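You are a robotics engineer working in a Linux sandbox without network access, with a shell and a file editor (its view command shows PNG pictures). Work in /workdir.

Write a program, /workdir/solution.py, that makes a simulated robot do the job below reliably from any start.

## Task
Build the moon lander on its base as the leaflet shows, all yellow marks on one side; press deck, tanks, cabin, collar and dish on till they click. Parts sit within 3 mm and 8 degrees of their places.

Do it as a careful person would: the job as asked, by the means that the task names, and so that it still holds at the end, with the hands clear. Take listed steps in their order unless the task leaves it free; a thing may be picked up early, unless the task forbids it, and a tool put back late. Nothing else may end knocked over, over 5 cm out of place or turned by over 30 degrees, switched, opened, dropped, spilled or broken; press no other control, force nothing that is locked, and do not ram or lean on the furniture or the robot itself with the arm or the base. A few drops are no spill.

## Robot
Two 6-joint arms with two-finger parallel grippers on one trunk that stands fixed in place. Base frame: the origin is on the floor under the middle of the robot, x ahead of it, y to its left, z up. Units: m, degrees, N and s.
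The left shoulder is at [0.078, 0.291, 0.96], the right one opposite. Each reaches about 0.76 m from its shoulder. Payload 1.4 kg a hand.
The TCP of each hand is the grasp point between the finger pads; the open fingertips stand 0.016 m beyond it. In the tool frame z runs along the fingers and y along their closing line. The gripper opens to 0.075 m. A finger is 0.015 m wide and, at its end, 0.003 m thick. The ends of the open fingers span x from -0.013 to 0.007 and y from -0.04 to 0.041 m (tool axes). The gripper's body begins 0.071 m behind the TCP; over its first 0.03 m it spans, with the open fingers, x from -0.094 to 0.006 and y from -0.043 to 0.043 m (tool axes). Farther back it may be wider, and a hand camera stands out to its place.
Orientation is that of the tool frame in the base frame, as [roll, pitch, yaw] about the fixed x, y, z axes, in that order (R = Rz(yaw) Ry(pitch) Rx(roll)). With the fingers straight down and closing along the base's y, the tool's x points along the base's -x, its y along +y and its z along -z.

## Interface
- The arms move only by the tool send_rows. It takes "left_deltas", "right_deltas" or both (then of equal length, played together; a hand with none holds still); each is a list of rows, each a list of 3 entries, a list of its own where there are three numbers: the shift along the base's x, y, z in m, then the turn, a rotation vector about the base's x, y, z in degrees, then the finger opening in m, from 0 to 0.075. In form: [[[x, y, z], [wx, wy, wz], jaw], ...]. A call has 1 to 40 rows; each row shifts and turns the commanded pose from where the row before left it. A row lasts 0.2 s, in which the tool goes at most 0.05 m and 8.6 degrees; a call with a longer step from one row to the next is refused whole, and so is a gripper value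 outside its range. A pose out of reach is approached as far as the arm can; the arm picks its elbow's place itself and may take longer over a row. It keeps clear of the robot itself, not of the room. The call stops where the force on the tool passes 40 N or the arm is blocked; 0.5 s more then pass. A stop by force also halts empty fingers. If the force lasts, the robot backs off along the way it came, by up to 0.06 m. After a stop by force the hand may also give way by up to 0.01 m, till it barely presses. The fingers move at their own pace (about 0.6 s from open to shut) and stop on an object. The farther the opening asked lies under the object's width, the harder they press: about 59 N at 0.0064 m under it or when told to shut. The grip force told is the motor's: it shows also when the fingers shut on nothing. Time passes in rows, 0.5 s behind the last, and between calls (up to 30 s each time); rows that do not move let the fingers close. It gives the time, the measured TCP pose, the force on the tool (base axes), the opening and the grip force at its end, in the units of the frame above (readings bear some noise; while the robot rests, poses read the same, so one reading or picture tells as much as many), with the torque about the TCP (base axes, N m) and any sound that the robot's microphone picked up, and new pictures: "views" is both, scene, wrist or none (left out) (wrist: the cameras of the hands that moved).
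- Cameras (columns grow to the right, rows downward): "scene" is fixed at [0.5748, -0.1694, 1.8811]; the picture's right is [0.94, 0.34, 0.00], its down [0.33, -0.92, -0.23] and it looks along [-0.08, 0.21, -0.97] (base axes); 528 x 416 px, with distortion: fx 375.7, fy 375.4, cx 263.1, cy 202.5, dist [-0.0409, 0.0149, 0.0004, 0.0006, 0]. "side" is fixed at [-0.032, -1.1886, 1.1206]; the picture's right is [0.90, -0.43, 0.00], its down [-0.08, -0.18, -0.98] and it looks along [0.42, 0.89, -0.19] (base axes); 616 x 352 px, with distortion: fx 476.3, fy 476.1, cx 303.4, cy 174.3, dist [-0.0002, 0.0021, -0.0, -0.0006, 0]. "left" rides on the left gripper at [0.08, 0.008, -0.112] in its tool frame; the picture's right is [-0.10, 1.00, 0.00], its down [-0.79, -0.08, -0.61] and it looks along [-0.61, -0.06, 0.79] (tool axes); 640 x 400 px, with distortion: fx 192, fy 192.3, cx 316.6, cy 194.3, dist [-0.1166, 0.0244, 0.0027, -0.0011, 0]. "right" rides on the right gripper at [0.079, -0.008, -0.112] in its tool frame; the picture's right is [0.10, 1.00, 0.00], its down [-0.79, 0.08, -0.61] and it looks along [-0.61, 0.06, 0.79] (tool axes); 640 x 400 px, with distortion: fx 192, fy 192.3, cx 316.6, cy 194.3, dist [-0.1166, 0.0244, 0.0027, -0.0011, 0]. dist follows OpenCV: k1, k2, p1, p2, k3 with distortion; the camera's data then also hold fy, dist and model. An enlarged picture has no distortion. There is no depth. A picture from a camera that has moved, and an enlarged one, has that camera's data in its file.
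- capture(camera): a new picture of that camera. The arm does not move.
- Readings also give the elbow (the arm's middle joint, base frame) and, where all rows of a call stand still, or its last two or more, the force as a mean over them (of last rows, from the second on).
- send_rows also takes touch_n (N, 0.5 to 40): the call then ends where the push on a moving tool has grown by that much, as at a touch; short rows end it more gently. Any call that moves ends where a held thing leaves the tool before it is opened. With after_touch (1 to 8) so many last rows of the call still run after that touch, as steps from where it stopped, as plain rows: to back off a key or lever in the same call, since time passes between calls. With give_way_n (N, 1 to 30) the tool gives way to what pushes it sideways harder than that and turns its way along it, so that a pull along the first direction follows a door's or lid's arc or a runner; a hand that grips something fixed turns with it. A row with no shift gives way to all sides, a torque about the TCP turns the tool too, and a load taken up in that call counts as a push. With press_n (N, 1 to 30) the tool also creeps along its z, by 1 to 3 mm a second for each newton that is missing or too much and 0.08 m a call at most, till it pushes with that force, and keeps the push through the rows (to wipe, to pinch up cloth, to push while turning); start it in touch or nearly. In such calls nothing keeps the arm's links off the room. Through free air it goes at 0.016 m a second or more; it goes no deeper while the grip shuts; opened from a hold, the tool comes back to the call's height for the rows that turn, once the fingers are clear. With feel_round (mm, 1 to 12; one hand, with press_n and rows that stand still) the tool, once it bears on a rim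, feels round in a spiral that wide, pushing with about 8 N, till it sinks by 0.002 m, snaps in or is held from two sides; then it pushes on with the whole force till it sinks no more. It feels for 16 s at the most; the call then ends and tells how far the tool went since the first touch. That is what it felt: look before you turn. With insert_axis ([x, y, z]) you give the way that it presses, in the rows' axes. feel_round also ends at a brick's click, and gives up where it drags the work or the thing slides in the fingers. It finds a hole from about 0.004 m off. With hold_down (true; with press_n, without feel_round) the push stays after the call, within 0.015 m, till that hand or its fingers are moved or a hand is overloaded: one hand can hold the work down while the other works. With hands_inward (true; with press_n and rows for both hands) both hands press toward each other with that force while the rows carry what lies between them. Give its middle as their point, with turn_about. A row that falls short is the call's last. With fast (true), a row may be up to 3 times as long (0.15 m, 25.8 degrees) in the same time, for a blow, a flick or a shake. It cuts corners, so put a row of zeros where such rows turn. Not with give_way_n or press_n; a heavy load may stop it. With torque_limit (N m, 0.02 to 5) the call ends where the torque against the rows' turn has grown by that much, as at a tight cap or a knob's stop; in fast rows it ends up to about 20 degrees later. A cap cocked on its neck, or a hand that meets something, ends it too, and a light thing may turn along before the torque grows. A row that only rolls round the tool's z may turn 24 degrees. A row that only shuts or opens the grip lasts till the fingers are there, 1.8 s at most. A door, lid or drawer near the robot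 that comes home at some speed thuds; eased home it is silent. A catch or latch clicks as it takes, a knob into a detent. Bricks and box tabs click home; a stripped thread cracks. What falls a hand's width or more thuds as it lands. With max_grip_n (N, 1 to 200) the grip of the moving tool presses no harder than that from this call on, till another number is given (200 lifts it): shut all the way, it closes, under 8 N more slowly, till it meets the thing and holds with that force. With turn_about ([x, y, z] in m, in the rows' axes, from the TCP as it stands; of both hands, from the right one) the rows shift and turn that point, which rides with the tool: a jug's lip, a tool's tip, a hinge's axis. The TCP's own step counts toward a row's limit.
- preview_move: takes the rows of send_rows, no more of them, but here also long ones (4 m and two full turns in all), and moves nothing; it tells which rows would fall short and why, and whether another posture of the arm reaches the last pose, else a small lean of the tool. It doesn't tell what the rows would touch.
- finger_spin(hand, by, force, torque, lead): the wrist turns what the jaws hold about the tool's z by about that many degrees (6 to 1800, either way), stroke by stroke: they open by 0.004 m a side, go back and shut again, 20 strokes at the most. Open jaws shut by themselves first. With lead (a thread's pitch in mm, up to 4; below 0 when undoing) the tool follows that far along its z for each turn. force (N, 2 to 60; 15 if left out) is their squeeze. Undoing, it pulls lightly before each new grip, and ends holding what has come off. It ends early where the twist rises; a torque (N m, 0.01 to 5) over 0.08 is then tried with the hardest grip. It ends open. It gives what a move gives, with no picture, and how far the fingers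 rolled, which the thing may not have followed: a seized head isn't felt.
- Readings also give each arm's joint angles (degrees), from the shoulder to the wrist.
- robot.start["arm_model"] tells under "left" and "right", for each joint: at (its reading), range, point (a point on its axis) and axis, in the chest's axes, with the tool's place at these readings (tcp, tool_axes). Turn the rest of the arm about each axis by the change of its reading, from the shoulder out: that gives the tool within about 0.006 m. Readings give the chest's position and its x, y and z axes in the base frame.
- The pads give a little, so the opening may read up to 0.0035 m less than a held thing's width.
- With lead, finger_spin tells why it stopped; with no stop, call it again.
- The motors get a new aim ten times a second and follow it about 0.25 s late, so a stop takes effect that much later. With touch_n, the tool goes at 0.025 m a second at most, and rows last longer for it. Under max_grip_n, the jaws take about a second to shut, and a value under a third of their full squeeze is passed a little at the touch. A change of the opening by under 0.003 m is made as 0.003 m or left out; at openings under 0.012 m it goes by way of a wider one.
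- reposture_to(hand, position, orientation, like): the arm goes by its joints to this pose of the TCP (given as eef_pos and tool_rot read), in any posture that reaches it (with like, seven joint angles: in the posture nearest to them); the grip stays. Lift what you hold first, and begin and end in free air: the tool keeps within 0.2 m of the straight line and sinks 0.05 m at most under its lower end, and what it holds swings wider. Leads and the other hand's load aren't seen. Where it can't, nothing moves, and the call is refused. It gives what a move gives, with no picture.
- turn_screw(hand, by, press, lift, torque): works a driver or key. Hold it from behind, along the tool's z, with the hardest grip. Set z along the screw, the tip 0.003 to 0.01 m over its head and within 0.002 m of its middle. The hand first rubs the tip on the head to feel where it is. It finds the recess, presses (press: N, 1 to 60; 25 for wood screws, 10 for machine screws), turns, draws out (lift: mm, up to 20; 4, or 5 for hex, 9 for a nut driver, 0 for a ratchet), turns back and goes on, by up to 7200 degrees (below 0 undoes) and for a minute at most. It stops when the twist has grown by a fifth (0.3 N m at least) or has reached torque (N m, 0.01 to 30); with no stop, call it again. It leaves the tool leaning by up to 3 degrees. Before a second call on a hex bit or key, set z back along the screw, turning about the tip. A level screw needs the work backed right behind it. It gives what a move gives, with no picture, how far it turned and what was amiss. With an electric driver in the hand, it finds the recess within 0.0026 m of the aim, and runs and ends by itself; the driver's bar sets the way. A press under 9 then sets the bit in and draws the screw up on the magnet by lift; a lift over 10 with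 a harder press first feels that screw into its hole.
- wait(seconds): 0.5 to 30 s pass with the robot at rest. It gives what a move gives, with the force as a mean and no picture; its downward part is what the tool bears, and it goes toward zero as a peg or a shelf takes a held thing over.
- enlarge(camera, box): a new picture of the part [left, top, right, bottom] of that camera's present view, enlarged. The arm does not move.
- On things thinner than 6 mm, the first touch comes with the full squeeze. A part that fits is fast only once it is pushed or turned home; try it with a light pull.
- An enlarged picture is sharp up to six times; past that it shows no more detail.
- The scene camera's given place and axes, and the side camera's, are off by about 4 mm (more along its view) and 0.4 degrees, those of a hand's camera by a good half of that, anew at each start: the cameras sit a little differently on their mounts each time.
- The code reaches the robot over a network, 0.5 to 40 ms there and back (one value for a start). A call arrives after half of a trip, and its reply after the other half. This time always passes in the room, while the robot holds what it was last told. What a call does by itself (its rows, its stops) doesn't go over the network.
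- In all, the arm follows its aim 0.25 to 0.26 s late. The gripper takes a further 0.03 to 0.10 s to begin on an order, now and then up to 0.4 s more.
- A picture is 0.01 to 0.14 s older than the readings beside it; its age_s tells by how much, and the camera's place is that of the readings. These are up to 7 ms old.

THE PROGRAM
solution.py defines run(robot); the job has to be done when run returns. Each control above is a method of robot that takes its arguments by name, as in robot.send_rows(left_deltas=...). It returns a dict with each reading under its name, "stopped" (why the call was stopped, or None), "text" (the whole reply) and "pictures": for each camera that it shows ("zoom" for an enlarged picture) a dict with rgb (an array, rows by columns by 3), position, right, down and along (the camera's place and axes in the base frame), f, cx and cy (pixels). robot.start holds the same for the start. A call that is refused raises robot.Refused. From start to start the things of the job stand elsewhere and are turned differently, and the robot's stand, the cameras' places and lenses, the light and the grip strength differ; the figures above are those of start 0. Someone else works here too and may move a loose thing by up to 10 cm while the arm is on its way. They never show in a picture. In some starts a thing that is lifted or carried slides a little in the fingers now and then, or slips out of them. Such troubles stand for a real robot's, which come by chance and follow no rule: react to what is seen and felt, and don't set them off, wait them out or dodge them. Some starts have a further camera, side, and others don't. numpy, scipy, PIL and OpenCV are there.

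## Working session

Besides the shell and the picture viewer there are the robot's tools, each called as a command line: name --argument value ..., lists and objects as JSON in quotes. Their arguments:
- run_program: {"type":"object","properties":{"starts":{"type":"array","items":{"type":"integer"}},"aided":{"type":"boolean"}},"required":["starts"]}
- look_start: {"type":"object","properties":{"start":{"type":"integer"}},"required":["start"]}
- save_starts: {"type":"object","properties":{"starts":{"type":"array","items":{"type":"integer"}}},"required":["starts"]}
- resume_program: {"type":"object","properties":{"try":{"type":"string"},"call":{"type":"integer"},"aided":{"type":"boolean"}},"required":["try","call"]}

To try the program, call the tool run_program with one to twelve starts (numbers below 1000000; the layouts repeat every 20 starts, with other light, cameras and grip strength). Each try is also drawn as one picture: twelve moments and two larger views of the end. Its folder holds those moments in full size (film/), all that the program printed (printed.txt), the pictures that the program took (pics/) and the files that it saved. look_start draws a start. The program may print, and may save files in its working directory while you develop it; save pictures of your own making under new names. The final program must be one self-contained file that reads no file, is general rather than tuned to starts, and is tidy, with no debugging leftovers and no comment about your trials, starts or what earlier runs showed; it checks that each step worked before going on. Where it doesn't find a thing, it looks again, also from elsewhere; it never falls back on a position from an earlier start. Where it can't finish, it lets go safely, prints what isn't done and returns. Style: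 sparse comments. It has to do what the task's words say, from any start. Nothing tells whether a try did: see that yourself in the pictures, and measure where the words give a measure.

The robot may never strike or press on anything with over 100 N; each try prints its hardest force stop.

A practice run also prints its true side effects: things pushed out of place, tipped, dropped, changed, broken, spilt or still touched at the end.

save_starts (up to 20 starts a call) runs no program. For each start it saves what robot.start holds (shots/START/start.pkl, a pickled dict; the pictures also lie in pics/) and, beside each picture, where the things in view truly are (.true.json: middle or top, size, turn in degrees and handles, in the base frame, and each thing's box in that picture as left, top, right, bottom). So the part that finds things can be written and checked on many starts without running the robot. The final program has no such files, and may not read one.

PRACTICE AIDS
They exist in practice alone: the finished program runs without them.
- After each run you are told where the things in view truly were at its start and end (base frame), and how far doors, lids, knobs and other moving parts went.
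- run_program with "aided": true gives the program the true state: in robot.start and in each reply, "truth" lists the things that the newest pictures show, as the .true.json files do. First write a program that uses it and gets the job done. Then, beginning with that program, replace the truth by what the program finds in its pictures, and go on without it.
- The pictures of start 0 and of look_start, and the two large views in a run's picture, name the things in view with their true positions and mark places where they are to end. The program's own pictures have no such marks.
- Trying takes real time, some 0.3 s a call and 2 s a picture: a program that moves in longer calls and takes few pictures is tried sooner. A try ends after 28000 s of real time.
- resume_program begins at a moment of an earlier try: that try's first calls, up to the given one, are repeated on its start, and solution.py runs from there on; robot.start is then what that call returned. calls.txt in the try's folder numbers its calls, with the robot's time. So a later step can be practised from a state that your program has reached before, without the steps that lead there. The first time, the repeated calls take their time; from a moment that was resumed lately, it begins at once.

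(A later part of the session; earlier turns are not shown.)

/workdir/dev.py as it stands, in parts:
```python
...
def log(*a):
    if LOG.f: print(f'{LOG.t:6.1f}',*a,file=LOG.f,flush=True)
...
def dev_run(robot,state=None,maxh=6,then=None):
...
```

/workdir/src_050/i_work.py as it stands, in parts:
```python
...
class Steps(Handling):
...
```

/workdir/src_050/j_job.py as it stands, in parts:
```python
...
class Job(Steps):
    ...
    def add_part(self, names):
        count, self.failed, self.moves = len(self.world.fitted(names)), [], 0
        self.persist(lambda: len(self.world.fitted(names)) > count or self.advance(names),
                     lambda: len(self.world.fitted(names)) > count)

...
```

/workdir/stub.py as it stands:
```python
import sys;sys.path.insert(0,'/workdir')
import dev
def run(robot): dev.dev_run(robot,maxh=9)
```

```bash
cd /workdir && grep -v "follow\|fit#\|route" runs/050_start151/out.txt | awk '$1>520 && $1<625' | cut -c1-190 | grep -v "STUDY\|miss \[" | head -60; grep "==" runs/050_start146/out.txt | grep "deck fit\|tank fit" | cut -c1-200
```

```text
 522.0   settle [ 0.9  0.7 -3.3] [ 1.9 -1.2  0.4]
 523.6   settle [ 0.9 -2.2 -0.2] [-0.2  0.   0.6]
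 525.2   settle [ 0.7 -1.4 -0.1] [-0.2 -0.1  0.8]
 526.3   closed on 3.2 of 4.1
 528.0 == leg hand over left 6.7 q [  33.    7.  150.  -56.   60. -109.] grip [-5.  0. 20.] [ 0.4  0.  -0.9] [0. 1. 0.] call 410
 548.5   settle [-1.1  0.5  1.5] [ 8.9 -6.4 -4.2]
 550.1   settle [ 0.3 -0.5 -3.8] [ 9.3 -5.9 -4.2]
 551.6   settle [ 0.2 -0.2 -0.5] [ 9.1 -6.2 -4.2]
 553.2   settle [-0.4 -0.5  0.3] [ 9.  -6.3 -4.3]
 554.7   settle [ 0.1 -0.   0.3] [ 9.  -6.3 -4.2]
 557.0   settle [-0.5  1.2  0.9] [ 8.7 -6.8 -4.2]
 558.6   settle [ 0.4  0.3 -2.8] [ 9.  -6.4 -4.1]
 560.2   settle [0.2 0.3 1.4] [ 8.7 -6.8 -4.1]
 561.7   settle [ 0.1 -0.  -2.8] [ 9.1 -6.4 -4.1]
 563.3   settle [-0.1 -0.3 -0.5] [ 8.8 -6.6 -4.2]
 563.3   settle [ 0.2 -0.2 -1. ] [ 8.6 -5.9 -3.8]
 565.0   settle [ 0.   0.3 -0.5] [ 8.5 -5.8 -3.8]
 566.5   settle [-0.3  0.  -0.5] [ 8.5 -5.8 -3.9]
 568.1   settle [-0.3  0.  -0.5] [ 8.5 -5.8 -3.9]
 569.6   settle [-0.3  0.  -0.5] [ 8.5 -5.8 -3.9]
 570.7   closed on 16.8 of 15.7
 570.7 HITCH close < hand_over < advance < <lambda> < persist the fingers missed the leg
 571.7   NOTE withdraw [114.  21.] [-0.7  2.7]
 575.2 == leg hand over left 7.4 q [16. 39. 78. 65. 29. 89.] grip [-5.  0. 20.] [ 0.4  0.  -0.9] [0. 1. 0.] call 438
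 600.9   settle [-0.8 -0.5  4.9] [-0.4 -0.3  0. ]
 602.4   settle [-0.6 -0.5  4.9] [-0.4 -0.3 -0. ]
 603.9   settle [-0.4 -0.6  1. ] [-0.2  0.2  0.1]
 606.2   settle [ 0.1 -0.1  1.1] [-0.1  0.2  0. ]
 606.2   settle [ 0.7 -0.4  1.2] [-0.3 -0.1 -0.1]
 607.9   settle [-2.3  0.2 -2.4] [-0.1  0.8 -0.1]
 609.4   settle [-1.6  0.  -1.2] [-0.1  0.6 -0.2]
 610.9   settle [-0.1  0.1  0.6] [-0.2  0.2 -0.1]
 612.1   closed on 15.3 of 15.7
 623.6 == leg fit left 0.3 q [ 25.  50.  65.  42.  82. -18.] grip [-5. -0. 21.] [ 0.4  0.  -0.9] [-0.  1. -0.] call 461
 202.8 == deck fit right 0.0 q [ 28.  33. 105.  -7. 111.  19.] grip [-8. -0. 36.] [ 0.8  0.  -0.6] [-0.  1.  0.] call 189
 759.5 == white tank fit right 0.0 q [ 29.  31. 103.   7. 108.  24.] grip [-7.  0. 22.] [ 0.6 -0.  -0.8] [ 0.  1. -0.] call 598
 853.2 == orange tank fit left 0.7 q [ 27.  63.  52.  32.  53. -33.] grip [-8. -0. 18.] [ 0.8 -0.  -0.6] [0. 1. 0.] call 669
 945.3 == orange tank fit right 0.5 q [ 1. 59. 63. 55. 49. 93.] grip [ 5.  0. 20.] [-0.7 -0.  -0.8] [ 0.  1. -0.] call 734
1116.6 == white tank fit right 1.4 q [ 21.  64.  35.  57.  86. -10.] grip [-0.  5. 31.] [ 0.  -0.4 -0.9] [1. 0. 0.] call 867
```

```bash
cd /workdir && cat > solution.py <<'E'
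import sys,os;sys.path.insert(0,'/workdir')
import dev
def then(job):
    push=dev.Steps.push;hf=dev.Steps.holds_fast;n=[0]
    dev.Steps.push=lambda s,a,seat,f: push(s,a,seat,(3,) if len(f)>1 and n[0]%2==0 else f)
    def h(s,a,seat):
        r=hf(s,a,seat);dev.log('NOTE holds',r);n[0]+=1;return r
    dev.Steps.holds_fast=h
    for _ in range(2):
        n[0]=0;job.add_part(("white tank","orange tank"))
def run(robot): dev.dev_run(robot,('050_start146',598),maxh=5,then=then)
E
```

```text
(no output)
```

resume_program --try "050_start146" --call 598

```text
start 146: the program ran to its end; ended at 966 s after 171 calls; force stops 1, the hardest at 40 N; side effects: none; picture: runs/051_start146/film.png
truly, at the start (base frame, m): engine bell middle [0.45, 0.062, 0.766], turned 53.0 degrees; landing leg middle [0.527, -0.484, 0.758], turned -87.0 degrees; landing leg middle [0.615, -0.346, 0.783], turned -180.0 degrees; landing leg middle [0.406, -0.361, 0.758], turned 102.0 degrees; landing leg middle [0.601, -0.458, 0.758], turned 16.0 degrees; solar wing middle [0.503, -0.283, 0.756], turned 63.0 degrees; solar wing middle [0.391, -0.249, 0.756], turned 176.0 degrees; moon rover middle [0.466, -0.492, 0.758], turned -134.0 degrees; descent deck middle [0.585, 0.095, 0.774], turned -90.0 degrees; orange lander tank middle [0.417, 0.335, 0.754], turned 11.0 degrees; orange lander tank middle [0.344, 0.066, 0.752], turned -98.0 degrees; white lander tank middle [0.363, 0.247, 0.763], turned -28.0 degrees; white lander tank middle [0.332, 0.002, 0.752], turned 93.0 degrees; crew cabin middle [0.591, 0.234, 0.772], turned -33.0 degrees; docking collar middle [0.489, -0.412, 0.759], turned 174.0 degrees; dish antenna middle [0.408, -0.472, 0.761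], turned 166.0 degrees
truly, at the end (base frame, m): engine bell middle [0.551, -0.099, 0.79], turned -14.0 degrees; landing leg middle [0.602, -0.151, 0.799], turned -45.0 degrees; landing leg middle [0.499, -0.15, 0.799], turned -136.0 degrees; landing leg middle [0.5, -0.049, 0.799], turned 135.0 degrees; landing leg middle [0.602, -0.049, 0.799], turned 46.0 degrees; solar wing middle [0.503, -0.283, 0.756], turned 63.0 degrees; solar wing middle [0.391, -0.249, 0.756], turned 176.0 degrees; moon rover middle [0.474, -0.099, 0.774], turned -90.0 degrees; descent deck middle [0.551, -0.1, 0.833], turned -90.0 degrees; orange lander tank middle [0.551, -0.06, 0.833], turned -64.0 degrees; orange lander tank middle [0.344, 0.066, 0.752], turned -98.0 degrees; white lander tank middle [0.511, -0.1, 0.833], turned -134.0 degrees; white lander tank middle [0.332, 0.002, 0.753], turned 93.0 degrees; crew cabin middle [0.591, 0.234, 0.772], turned -33.0 degrees; docking collar middle [0.489, -0.412, 0.759], turned 174.0 degrees; dish antenna middle [0.408, -0.472, 0.761], turned 166.0 degrees
Trying again: the white tank does not go home
Trying again: the orange tank does not go home
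['white tank', 'orange tank', 'cabin', 'wing', 'wing', 'collar', 'dish']
```

```bash
cd /workdir && cp stub.py solution.py; grep "STUDY\|holds\|snap" runs/051_start146/out.txt | grep -B3 "holds\|snap" | cut -c1-100
```

```text
 791.9   STUDY [ 0.1  -0.02  1.29] [-0.9  0.7 -3.2] F [-4.4 -3.3  2.4] grip [-5.9 -0.4 21.9]
 794.1   STUDY [0.18 0.04 3.48] [-1.   0.4 -3.1] F [-1.1 -0.1 -0.5] grip [-5.9 -0.4 21.9]
 796.3   STUDY [-0.34 -0.28  1.38] [-1.2  0.9 -4. ] F [-0.9 -1.8  0.2] grip [-5.9 -0.5 21.9]
 796.3 NOTE holds False
--
 825.7   STUDY [ 1.32  3.57 19.21] [ 0.1 -0.1 -0.8] F [-1.  -0.7  0.1] grip [-5.7 -0.6 21.9]
 827.7   STUDY [ 0.84  2.61 18.54] [ 0.2 -0.2 -1.3] F [ 0.8  0.5 -0.3] grip [-5.6 -0.7 21.8]
 831.0   STUDY [-0.2  -0.24  2.61] [-1.2  0.4 -1.2] F [-0.6  0.  -0.6] grip [-5.7 -0.6 21.8]
 835.8   REPLY send_rows None ['heard: snap']
--
 908.1   STUDY [0.   0.31 1.01] [-1.5 -0.4  2.1] F [-6.5  3.2  2.1] grip [-6.5  0.2 18.7]
 910.3   STUDY [-0.15  0.31  2.49] [-1.6 -0.2  0.8] F [-2.5  1.3 -0.8] grip [-6.2  0.  18.7]
 912.5   STUDY [-0.3   0.08  1.08] [-1.8 -0.2  0.9] F [-1.4  0.8  1.2] grip [-6.4  0.  18.7]
 912.5 NOTE holds False
--
 937.0   STUDY [ 0.68 -2.19 19.73] [-0.4 -0.2  0.1] F [ 0.5  0.4 -1. ] grip [-7.1  0.2 18.8]
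 938.9   STUDY [ 0.39 -0.22 16.28] [-0.4 -0.1 -1.3] F [ 0.1 -0.4  0.1] grip [-7.3  0.  18.9]
 941.9   STUDY [-0.65  0.15  3.5 ] [-0.2  0.6 -1.8] F [ 2.6 -1.2  0.6] grip [-7.  -0.1 18.8]
 946.7   REPLY send_rows None ['heard: snap']
```

run_program --starts '[154,155,156,157,158,159,162]'

```text
start 154: the program ran to its end; ended at 1165 s after 836 calls; force stops 0; side effects: none; picture: runs/052_start154/film.png
truly, at the start (base frame, m): engine bell middle [0.349, 0.268, 0.766], turned 29.0 degrees; landing leg middle [0.545, -0.182, 0.76], turned 161.0 degrees; landing leg middle [0.532, -0.211, 0.758], turned -24.0 degrees; landing leg middle [0.593, -0.301, 0.754], turned -163.0 degrees; landing leg middle [0.378, -0.296, 0.754], turned 57.0 degrees; solar wing middle [0.48, -0.086, 0.756], turned -90.0 degrees; solar wing middle [0.336, -0.1, 0.756], turned 112.0 degrees; moon rover middle [0.411, -0.097, 0.758], turned -34.0 degrees; descent deck middle [0.535, 0.295, 0.774], turned -90.0 degrees; orange lander tank middle [0.402, 0.445, 0.763], turned -59.0 degrees; orange lander tank middle [0.434, 0.291, 0.763], turned 94.0 degrees; white lander tank middle [0.473, 0.46, 0.763], turned -110.0 degrees; white lander tank middle [0.349, 0.347, 0.763], turned -171.0 degrees; crew cabin middle [0.564, 0.478, 0.772], turned -55.0 degrees; docking collar middle [0.457, -0.189, 0.759], turned -162.0 degrees; dish antenna middle [0.471, -0.278, 0.761], turned -32.0 degrees
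truly, at the end (base frame, m): engine bell middle [0.5, 0.101, 0.79], turned -1.0 degrees; landing leg middle [0.551, 0.049, 0.799], turned -46.0 degrees; landing leg middle [0.551, 0.151, 0.799], turned 45.0 degrees; landing leg middle [0.45, 0.151, 0.799], turned 135.0 degrees; landing leg middle [0.449, 0.05, 0.799], turned -137.0 degrees; solar wing middle [0.5, 0.023, 0.86], turned -90.0 degrees; solar wing middle [0.5, 0.177, 0.86], turned 90.0 degrees; moon rover middle [0.423, 0.1, 0.774], turned -90.0 degrees; descent deck middle [0.501, 0.1, 0.833], turned -90.0 degrees; orange lander tank middle [0.5, 0.06, 0.833], turned 97.0 degrees; orange lander tank middle [0.501, 0.14, 0.833], turned -5.0 degrees; white lander tank middle [0.541, 0.1, 0.833], turned 157.0 degrees; white lander tank middle [0.461, 0.1, 0.833], turned -121.0 degrees; crew cabin middle [0.501, 0.1, 0.873], turned -90.0 degrees; docking collar middle [0.501, 0.1, 0.9], turned -124.0 degrees; dish antenna middle [0.501, 0.1, 0.916], turned 38.0 degrees
The lander is built.

start 155: the program ran to its end; ended at 1188 s after 886 calls; force stops 0; side effects: none; picture: runs/052_start155/film.png
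truly, at the start (base frame, m): engine bell middle [0.279, 0.029, 0.766], turned -157.0 degrees; landing leg middle [0.386, -0.328, 0.758], turned 11.0 degrees; landing leg middle [0.508, -0.239, 0.758], turned 2.0 degrees; landing leg middle [0.393, -0.401, 0.758], turned -134.0 degrees; landing leg middle [0.521, -0.452, 0.756], turned 116.0 degrees; solar wing middle [0.39, -0.205, 0.756], turned 7.0 degrees; solar wing middle [0.271, -0.131, 0.756], turned 118.0 degrees; moon rover middle [0.438, -0.459, 0.755], turned -27.0 degrees; descent deck middle [0.485, 0.145, 0.774], turned -90.0 degrees; orange lander tank middle [0.354, 0.365, 0.753], turned 0.0 degrees; orange lander tank middle [0.337, 0.142, 0.763], turned -4.0 degrees; white lander tank middle [0.348, 0.29, 0.763], turned -135.0 degrees; white lander tank middle [0.272, 0.155, 0.763], turned 129.0 degrees; crew cabin middle [0.464, 0.297, 0.772], turned 27.0 degrees; docking collar middle [0.444, -0.396, 0.759], turned 161.0 degrees; dish antenna middle [0.329, -0.331, 0.761], turned -152.0 degrees
truly, at the end (base frame, m): engine bell middle [0.451, -0.05, 0.79], turned 50.0 degrees; landing leg middle [0.4, 0.0, 0.799], turned 136.0 degrees; landing leg middle [0.501, 0.0, 0.799], turned 45.0 degrees; landing leg middle [0.501, -0.101, 0.799], turned -45.0 degrees; landing leg middle [0.399, -0.101, 0.799], turned -135.0 degrees; solar wing middle [0.45, -0.127, 0.86], turned -90.0 degrees; solar wing middle [0.45, 0.027, 0.86], turned 90.0 degrees; moon rover middle [0.373, -0.05, 0.774], turned 89.0 degrees; descent deck middle [0.451, -0.05, 0.833], turned -90.0 degrees; orange lander tank middle [0.451, -0.09, 0.833], turned -152.0 degrees; orange lander tank middle [0.451, -0.01, 0.833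], turned -105.0 degrees; white lander tank middle [0.491, -0.05, 0.833], turned 153.0 degrees; white lander tank middle [0.411, -0.05, 0.833], turned -117.0 degrees; crew cabin middle [0.451, -0.05, 0.873], turned -90.0 degrees; docking collar middle [0.451, -0.05, 0.9], turned 175.0 degrees; dish antenna middle [0.451, -0.05, 0.916], turned -166.0 degrees
Trying again: the wing is not where it was
The lander is built.

start 156: the program ran to its end; ended at 1372 s after 1033 calls; force stops 0; side effects: none; picture: runs/052_start156/film.png
truly, at the start (base frame, m): engine bell middle [0.445, 0.073, 0.766], turned -158.0 degrees; landing leg middle [0.67, -0.265, 0.783], turned -164.0 degrees; landing leg middle [0.468, -0.287, 0.758], turned 153.0 degrees; landing leg middle [0.676, -0.417, 0.75], turned 134.0 degrees; landing leg middle [0.611, -0.345, 0.758], turned 178.0 degrees; solar wing middle [0.595, -0.176, 0.756], turned -97.0 degrees; solar wing middle [0.475, -0.149, 0.756], turned 23.0 degrees; moon rover middle [0.519, -0.383, 0.758], turned -57.0 degrees; descent deck middle [0.673, 0.217, 0.774], turned -7.0 degrees; orange lander tank middle [0.494, 0.391, 0.763], turned 25.0 degrees; orange lander tank middle [0.473, 0.246, 0.763], turned -84.0 degrees; white lander tank middle [0.482, 0.48, 0.754], turned 48.0 degrees; white lander tank middle [0.527, 0.182, 0.763], turned 72.0 degrees; crew cabin middle [0.737, 0.367, 0.772], turned 52.0 degrees; docking collar middle [0.57, -0.269, 0.759], turned 167.0 degrees; dish antenna middle [0.463, -0.422, 0.755], turned -4.0 degrees
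truly, at the end (base frame, m): engine bell middle [0.601, 0.0, 0.79], turned 168.0 degrees; landing leg middle [0.55, -0.051, 0.799], turned -135.0 degrees; landing leg middle [0.55, 0.05, 0.799], turned 135.0 degrees; landing leg middle [0.652, -0.051, 0.799], turned -45.0 degrees; landing leg middle [0.651, 0.051, 0.799], turned 45.0 degrees; solar wing middle [0.602, 0.077, 0.86], turned 89.0 degrees; solar wing middle [0.6, -0.077, 0.86], turned -91.0 degrees; moon rover middle [0.524, 0.0, 0.774], turned -89.0 degrees; descent deck middle [0.601, 0.0, 0.833], turned -90.0 degrees; orange lander tank middle [0.601, -0.04, 0.833], turned 58.0 degrees; orange lander tank middle [0.601, 0.04, 0.833], turned -71.0 degrees; white lander tank middle [0.641, 0.0, 0.833], turned 29.0 degrees; white lander tank middle [0.561, 0.0, 0.833], turned 57.0 degrees; crew cabin middle [0.601, 0.0, 0.873], turned -91.0 degrees; docking collar middle [0.601, 0.0, 0.9], turned 179.0 degrees; dish antenna middle [0.601, 0.0, 0.916], turned 91.0 degrees
Trying again: the cabin is not where it was
The lander is built.

start 157: the program ran to its end; ended at 1266 s after 961 calls; force stops 1, the hardest at 59 N; side effects: none; picture: runs/052_start157/film.png
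truly, at the start (base frame, m): engine bell middle [0.315, 0.145, 0.766], turned -90.0 degrees; landing leg middle [0.481, -0.333, 0.758], turned 163.0 degrees; landing leg middle [0.46, -0.255, 0.758], turned 17.0 degrees; landing leg middle [0.342, -0.208, 0.758], turned 132.0 degrees; landing leg middle [0.323, -0.293, 0.758], turned 61.0 degrees; solar wing middle [0.269, 0.018, 0.756], turned 76.0 degrees; solar wing middle [0.279, -0.104, 0.756], turned -129.0 degrees; moon rover middle [0.436, -0.197, 0.758], turned 119.0 degrees; descent deck middle [0.485, 0.195, 0.774], turned -90.0 degrees; orange lander tank middle [0.475, 0.474, 0.754], turned 114.0 degrees; orange lander tank middle [0.314, 0.255, 0.763], turned 26.0 degrees; white lander tank middle [0.371, 0.328, 0.763], turned 5.0 degrees; white lander tank middle [0.322, 0.209, 0.763], turned 4.0 degrees; crew cabin middle [0.507, 0.39, 0.772], turned 24.0 degrees; docking collar middle [0.364, -0.41, 0.756], turned 150.0 degrees; dish antenna middle [0.495, -0.427, 0.755], turned -159.0 degrees
truly, at the end (base frame, m): engine bell middle [0.45, 0.0, 0.79], turned -75.0 degrees; landing leg middle [0.4, -0.051, 0.799], turned -136.0 degrees; landing leg middle [0.501, -0.051, 0.799], turned -45.0 degrees; landing leg middle [0.501, 0.051, 0.799], turned 46.0 degrees; landing leg middle [0.4, 0.05, 0.799], turned 135.0 degrees; solar wing middle [0.451, 0.077, 0.86], turned 90.0 degrees; solar wing middle [0.45, -0.077, 0.86], turned -90.0 degrees; moon rover middle [0.374, 0.0, 0.774], turned 90.0 degrees; descent deck middle [0.451, 0.0, 0.833], turned -90.0 degrees; orange lander tank middle [0.451, -0.04, 0.833], turned 69.0 degrees; orange lander tank middle [0.451, 0.04, 0.833], turned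 -125.0 degrees; white lander tank middle [0.491, 0.0, 0.833], turned -94.0 degrees; white lander tank middle [0.411, 0.0, 0.833], turned -41.0 degrees; crew cabin middle [0.451, 0.0, 0.873], turned -90.0 degrees; docking collar middle [0.451, 0.0, 0.9], turned -97.0 degrees; dish antenna middle [0.451, 0.0, 0.916], turned -71.0 degrees
Trying again: the white tank is not where it was
Trying again: the collar is not where it was
Trying again: the collar is not where it was
The lander is built.

start 158: the program ran to its end; ended at 1425 s after 1029 calls; force stops 0; side effects: none; picture: runs/052_start158/film.png
truly, at the start (base frame, m): engine bell middle [0.416, 0.086, 0.766], turned 70.0 degrees; landing leg middle [0.665, -0.248, 0.783], turned -180.0 degrees; landing leg middle [0.665, -0.296, 0.783], turned -180.0 degrees; landing leg middle [0.569, -0.415, 0.758], turned -49.0 degrees; landing leg middle [0.665, -0.392, 0.783], turned -180.0 degrees; solar wing middle [0.421, -0.087, 0.756], turned -102.0 degrees; solar wing middle [0.484, -0.202, 0.756], turned 8.0 degrees; moon rover middle [0.568, -0.256, 0.758], turned -120.0 degrees; descent deck middle [0.635, 0.145, 0.774], turned -90.0 degrees; orange lander tank middle [0.538, 0.323, 0.763], turned -139.0 degrees; orange lander tank middle [0.727, 0.217, 0.763], turned 161.0 degrees; white lander tank middle [0.66, 0.439, 0.754], turned -171.0 degrees; white lander tank middle [0.414, 0.164, 0.763], turned 91.0 degrees; crew cabin middle [0.592, 0.258, 0.772], turned -176.0 degrees; docking collar middle [0.449, -0.401, 0.759], turned -79.0 degrees; dish antenna middle [0.508, -0.349, 0.761], turned -128.0 degrees
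truly, at the end (base frame, m): engine bell middle [0.6, -0.05, 0.79], turned 86.0 degrees; landing leg middle [0.55, -0.1, 0.799], turned -135.0 degrees; landing leg middle [0.549, 0.0, 0.799], turned 138.0 degrees; landing leg middle [0.653, -0.1, 0.799], turned -42.0 degrees; landing leg middle [0.652, 0.0, 0.799], turned 42.0 degrees; solar wing middle [0.601, -0.127, 0.86], turned -90.0 degrees; solar wing middle [0.601, 0.027, 0.86], turned 90.0 degrees; moon rover middle [0.524, -0.05, 0.774], turned -90.0 degrees; descent deck middle [0.601, -0.05, 0.833], turned -90.0 degrees; orange lander tank middle [0.601, -0.01, 0.833], turned -157.0 degrees; orange lander tank middle [0.601, -0.09, 0.833], turned -143.0 degrees; white lander tank middle [0.641, -0.05, 0.833], turned 111.0 degrees; white lander tank middle [0.561, -0.05, 0.833], turned 49.0 degrees; crew cabin middle [0.601, -0.05, 0.873], turned -90.0 degrees; docking collar middle [0.601, -0.05, 0.9], turned -19.0 degrees; dish antenna middle [0.601, -0.05, 0.916], turned -110.0 degrees
The lander is built.

start 159: the program ran to its end; ended at 9 s after 23 calls; force stops 0; side effects: none; picture: runs/052_start159/film.png
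truly, at the start (base frame, m): engine bell middle [0.365, 0.045, 0.766], turned -90.0 degrees; landing leg middle [0.565, -0.298, 0.783], turned -180.0 degrees; landing leg middle [0.565, -0.346, 0.783], turned -180.0 degrees; landing leg middle [0.565, -0.394, 0.783], turned -180.0 degrees; landing leg middle [0.557, -0.5, 0.754], turned -5.0 degrees; solar wing middle [0.333, -0.282, 0.756], turned -103.0 degrees; solar wing middle [0.47, -0.279, 0.756], turned -73.0 degrees; moon rover middle [0.427, -0.397, 0.758], turned -163.0 degrees; descent deck middle [0.535, 0.095, 0.774], turned -90.0 degrees; orange lander tank middle [0.626, 0.223, 0.763], turned 105.0 degrees; orange lander tank middle [0.289, 0.094, 0.752], turned 89.0 degrees; white lander tank middle [0.317, 0.25, 0.763], turned -169.0 degrees; white lander tank middle [0.406, 0.13, 0.763], turned 13.0 degrees; crew cabin middle [0.39, 0.358, 0.763], turned -140.0 degrees; docking collar middle [0.379, -0.424, 0.759], turned 89.0 degrees; dish antenna middle [0.463, -0.474, 0.761], turned 44.0 degrees
truly, at the end (base frame, m): engine bell middle [0.365, 0.045, 0.766], turned -90.0 degrees; landing leg middle [0.565, -0.298, 0.783], turned -180.0 degrees; landing leg middle [0.565, -0.346, 0.783], turned -180.0 degrees; landing leg middle [0.565, -0.394, 0.783], turned -180.0 degrees; landing leg middle [0.557, -0.5, 0.754], turned -5.0 degrees; solar wing middle [0.333, -0.282, 0.756], turned -103.0 degrees; solar wing middle [0.47, -0.279, 0.756], turned -73.0 degrees; moon rover middle [0.427, -0.397, 0.758], turned -163.0 degrees; descent deck middle [0.535, 0.095, 0.774], turned -90.0 degrees; orange lander tank middle [0.626, 0.223, 0.763], turned 105.0 degrees; orange lander tank middle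 [0.289, 0.094, 0.752], turned 89.0 degrees; white lander tank middle [0.317, 0.25, 0.763], turned -169.0 degrees; white lander tank middle [0.406, 0.13, 0.763], turned 13.0 degrees; crew cabin middle [0.39, 0.358, 0.763], turned -140.0 degrees; docking collar middle [0.379, -0.424, 0.759], turned 89.0 degrees; dish antenna middle [0.463, -0.474, 0.761], turned 44.0 degrees

start 162: the program ran to its end; ended at 1263 s after 947 calls; force stops 0; side effects: none; picture: runs/052_start162/film.png
truly, at the start (base frame, m): engine bell middle [0.422, 0.117, 0.766], turned 92.0 degrees; landing leg middle [0.665, -0.148, 0.783], turned -180.0 degrees; landing leg middle [0.654, -0.207, 0.758], turned -151.0 degrees; landing leg middle [0.602, -0.311, 0.758], turned -84.0 degrees; landing leg middle [0.456, -0.241, 0.758], turned 72.0 degrees; solar wing middle [0.534, -0.095, 0.756], turned -17.0 degrees; solar wing middle [0.429, -0.038, 0.756], turned 87.0 degrees; moon rover middle [0.467, -0.309, 0.758], turned 16.0 degrees; descent deck middle [0.635, 0.245, 0.774], turned -90.0 degrees; orange lander tank middle [0.608, 0.422, 0.763], turned 8.0 degrees; orange lander tank middle [0.515, 0.263, 0.763], turned 1.0 degrees; white lander tank middle [0.414, 0.44, 0.763], turned 107.0 degrees; white lander tank middle [0.411, 0.269, 0.763], turned 100.0 degrees; crew cabin middle [0.469, 0.357, 0.772], turned -155.0 degrees; docking collar middle [0.54, -0.216, 0.759], turned -129.0 degrees; dish antenna middle [0.548, -0.343, 0.761], turned 120.0 degrees
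truly, at the end (base frame, m): engine bell middle [0.601, 0.05, 0.79], turned -171.0 degrees; landing leg middle [0.55, -0.001, 0.799], turned -136.0 degrees; landing leg middle [0.652, -0.001, 0.799], turned -45.0 degrees; landing leg middle [0.651, 0.1, 0.799], turned 46.0 degrees; landing leg middle [0.55, 0.1, 0.799], turned 135.0 degrees; solar wing middle [0.6, 0.127, 0.86], turned 90.0 degrees; solar wing middle [0.601, -0.027, 0.86], turned -90.0 degrees; moon rover middle [0.524, 0.05, 0.774], turned 89.0 degrees; descent deck middle [0.601, 0.05, 0.833], turned -90.0 degrees; orange lander tank middle [0.601, 0.01, 0.833], turned 51.0 degrees; orange lander tank middle [0.601, 0.09, 0.833], turned -87.0 degrees; white lander tank middle [0.561, 0.05, 0.833], turned 97.0 degrees; white lander tank middle [0.641, 0.05, 0.833], turned 148.0 degrees; crew cabin middle [0.601, 0.05, 0.873], turned -90.0 degrees; docking collar middle [0.601, 0.05, 0.9], turned -84.0 degrees; dish antenna middle [0.601, 0.05, 0.916], turned 129.0 degrees
The lander is built.
```

```bash
cd /workdir; cut -c1-200 runs/052_start159/out.txt | tail -30; cat runs/052_start159/printed.txt; grep -h "stopped\|out of reach\|HITCH" runs/052_start157/out.txt | cut -c1-200; cat src/h_find.py; ls runs/052_start159/pics runs/052_start159/dbg | head -30
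```

```text
   8.0   found leg 1.22 [0.85 0.37 0.  ] [-0.07 -0.05  0.69  0.71  0.61  0.13  0.15] [1.22, 1.2, 1.04]
   8.0   found leg 1.2 [0.84 0.36 0.  ] [-0.07 -0.05  0.31  0.71  0.61  0.13  0.15] [1.2, 1.04]
   8.0   found leg 1.18 [0.84 0.34 0.  ] [-0.07 -0.05  0.31  0.69  0.61  0.13  0.15] [1.18, 1.04]
   8.0   found leg 1.04 [0.58 0.54 0.08] [-0.07 -0.05  0.31  0.02  0.61  0.13  0.15] [-0.7, 1.04]
   8.0 NOTE survey 16 loose [('white tank', 1.01), ('leg', 1.04)]
   8.0 Traceback (most recent call last):
  File "/workdir/dev.py", line 119, in dev_run
    else: run(robot)
          ~~~^^^^^^^
  File "/workdir/src/j_job.py", line 213, in run
    job.persist(job.begin, patience=3)
    ~~~~~~~~~~~^^^^^^^^^^^^^^^^^^^^^^^
  File "/workdir/src/j_job.py", line 141, in persist
    step()
    ~~~~^^
  File "/workdir/src/j_job.py", line 57, in begin
    self.survey()
    ~~~~~~~~~~~^^
  File "/workdir/src/j_job.py", line 43, in survey
    world.clutter = self.search("scene", wide, world.doubted)
                    ~~~~~~~~~~~^^^^^^^^^^^^^^^^^^^^^^^^^^^^^^
  File "/workdir/src/j_job.py", line 35, in search
    log_survey(whole, world)  #DEV
    ~~~~~~~~~~^^^^^^^^^^^^^^
  File "/workdir/dev.py", line 107, in log_survey
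    cv2.imwrite(f'dbg/survey{int(LOG.t)}.jpg',overlay(whole,[(p.shape,p.T) for p in w.parts],[(t.shape,t.T,0) for t in (w.rack,w.base)],gain=1.1)[...,::-1]);whole.blurs={}
                                                                                               ^^^^^^^
AttributeError: 'NoneType' object has no attribute 'shape'

   8.0 cpu 33 real 101 MB 452
 100.8   REPLY send_rows stopped in row 5 (left hand): the force on the tool passed its limit at 59 N (the readings are from after the stop); the commanded pose is now the measured one ['stopped in ro
 732.7 HITCH inspect < pick < advance < <lambda> < persist the white tank is not where it was
1068.0 HITCH inspect < pick < advance < <lambda> < persist the collar is not where it was
1102.0 HITCH inspect < pick < advance < <lambda> < persist the collar is not where it was


# ---------------------------------------------------------------- finding things from above

GRAIN = 0.6 * MM
SURVEYED = np.array([[-0.23, -0.58], [0.31, 0.58]])


def largest(mask):
    count, labels, stats, _ = cv2.connectedComponentsWithStats(mask.astype(np.uint8))
    return labels == (1 + stats[1:, 4].argmax() if count > 1 else -1)


def find_mat(view):
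    """The pose of the mat, from its colour; its length tells how far away it lies."""
    r, g, b = view.blurred(1.0).transpose(2, 0, 1)
    teal = ((g - r > 0.2) & (b - r > 0.15) & (b - g < 0.22)).astype(np.uint8)
    rows, columns = np.nonzero(largest(cv2.morphologyEx(teal, cv2.MORPH_OPEN, np.ones((3, 3)))))
    if len(rows) < 2000:
        raise Hitch("the mat is not in view")
    eye = view.T[:3, 3]
    points = view.on_plane(np.c_[columns, rows], eye[2] - 1) - eye
    middle, sides, yaw = cv2.minAreaRect((points[:, :2] / MM).astype(np.float32))
    yaw = (yaw + 90 * (sides[0] > sides[1]) + 90) % 180 - 90
    T = frame(turn(EZ, yaw), eye + np.r_[middle, -1000] * 2 * MAT.high[1] / max(sides))
    return fit([Sight(view, MAT)], T, spread([8, 8, 15], 1.5)[:, [0, 1, 2, 5]]).T


def overview(robot, camera, wide, mat):
    """A sharp picture of the mat and its surroundings as from straight above, pieced together from close views."""
    (x0, y0), (x1, y1) = SURVEYED
    size = (np.array([y1 - y0, x1 - x0]) // GRAIN).astype(int)
    x, y, height = apply(inv(mat), wide.T[:3, 3])
    picture = dict(rgb=np.zeros((size[1], size[0], 3), np.uint8), position=wide.T[:3, 3], f=height / GRAIN,
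                   right=-mat[:3, 1], down=-mat[:3, 0], along=-mat[:3, 2], cx=(y1 - y) / GRAIN, cy=(x1 - x) / GRAIN)
    whole, done = View(picture), np.zeros(size[::-1], np.uint8)
    pixels = np.stack(np.meshgrid(np.arange(16, size[0], 32), np.arange(16, size[1], 32)), -1)
    grid, free = whole.on_plane(pixels, mat[2, 3]), np.ones(pixels.shape[:2], bool)
    for shape, T, grow in wide.riders:
        free &= ~shape.hides(inv(T)[:3, 3], apply(inv(wide.T @ T), grid), grow + 0.004).reshape(free.shape)
    wanted = wide.pixels(grid[free.ravel()])
    wanted, tile = wanted[wide.inside(wanted, 1)], np.round(wide.size / 4.6)
    while len(wanted):
        row = wanted[wanted[:, 1] < wanted[:, 1].min() + tile[1] - 10]
        corner = np.floor([row[:, 0].min() - 5, row[:, 1].min() - 5]).clip(0, wide.size - tile)
        last = np.where(corner + tile < wide.size, corner + tile - 4, wide.size)
        wanted = wanted[(wanted >= last).any(1) | (wanted < corner).any(1)]
        left, top, right, bottom = box = [int(v) for v in np.r_[corner, corner + tile]]
        close = View(robot("enlarge", camera=camera, box=box)["pictures"]["zoom"])
        exposed = cv2.convertScaleAbs(close.rgb, alpha=wide.rgb[top:bottom, left:right].mean() / close.rgb.mean())
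        warp = whole.matrix @ whole.T[:3, :3].T @ wide.T[:3, :3] @ np.linalg.inv(close.matrix)
        inner = cv2.distanceTransform(np.pad(np.ones(close.size[::-1] - 2, np.uint8), 1), cv2.DIST_C, 3).clip(0, 255)
        inner, rgb = (cv2.warpPerspective(image, warp, size.tolist()) for image in (inner.astype(np.uint8), exposed))
        whole.rgb[inner > done], done = rgb[inner > done], np.maximum(inner, done)
    whole.rgb[cv2.resize(free.astype(np.uint8), size.tolist()) == 0] = 0
    whole.T = fit([Sight(whole, MAT, [], mat)], whole.T, spread(6, 0.4)).T
    return whole
runs/052_start159/dbg:
1.pkl

runs/052_start159/pics:
000_left.json
000_left.png
000_right.json
000_right.png
000_scene.json
000_scene.png
000_side.json
000_side.png
006_scene.json
006_scene.png
007_zoom.json
007_zoom.png
008_zoom.json
008_zoom.png
009_zoom.json
009_zoom.png
010_zoom.json
010_zoom.png
011_zoom.json
011_zoom.png
012_zoom.json
012_zoom.png
013_zoom.json
013_zoom.png
014_zoom.json
014_zoom.png
```

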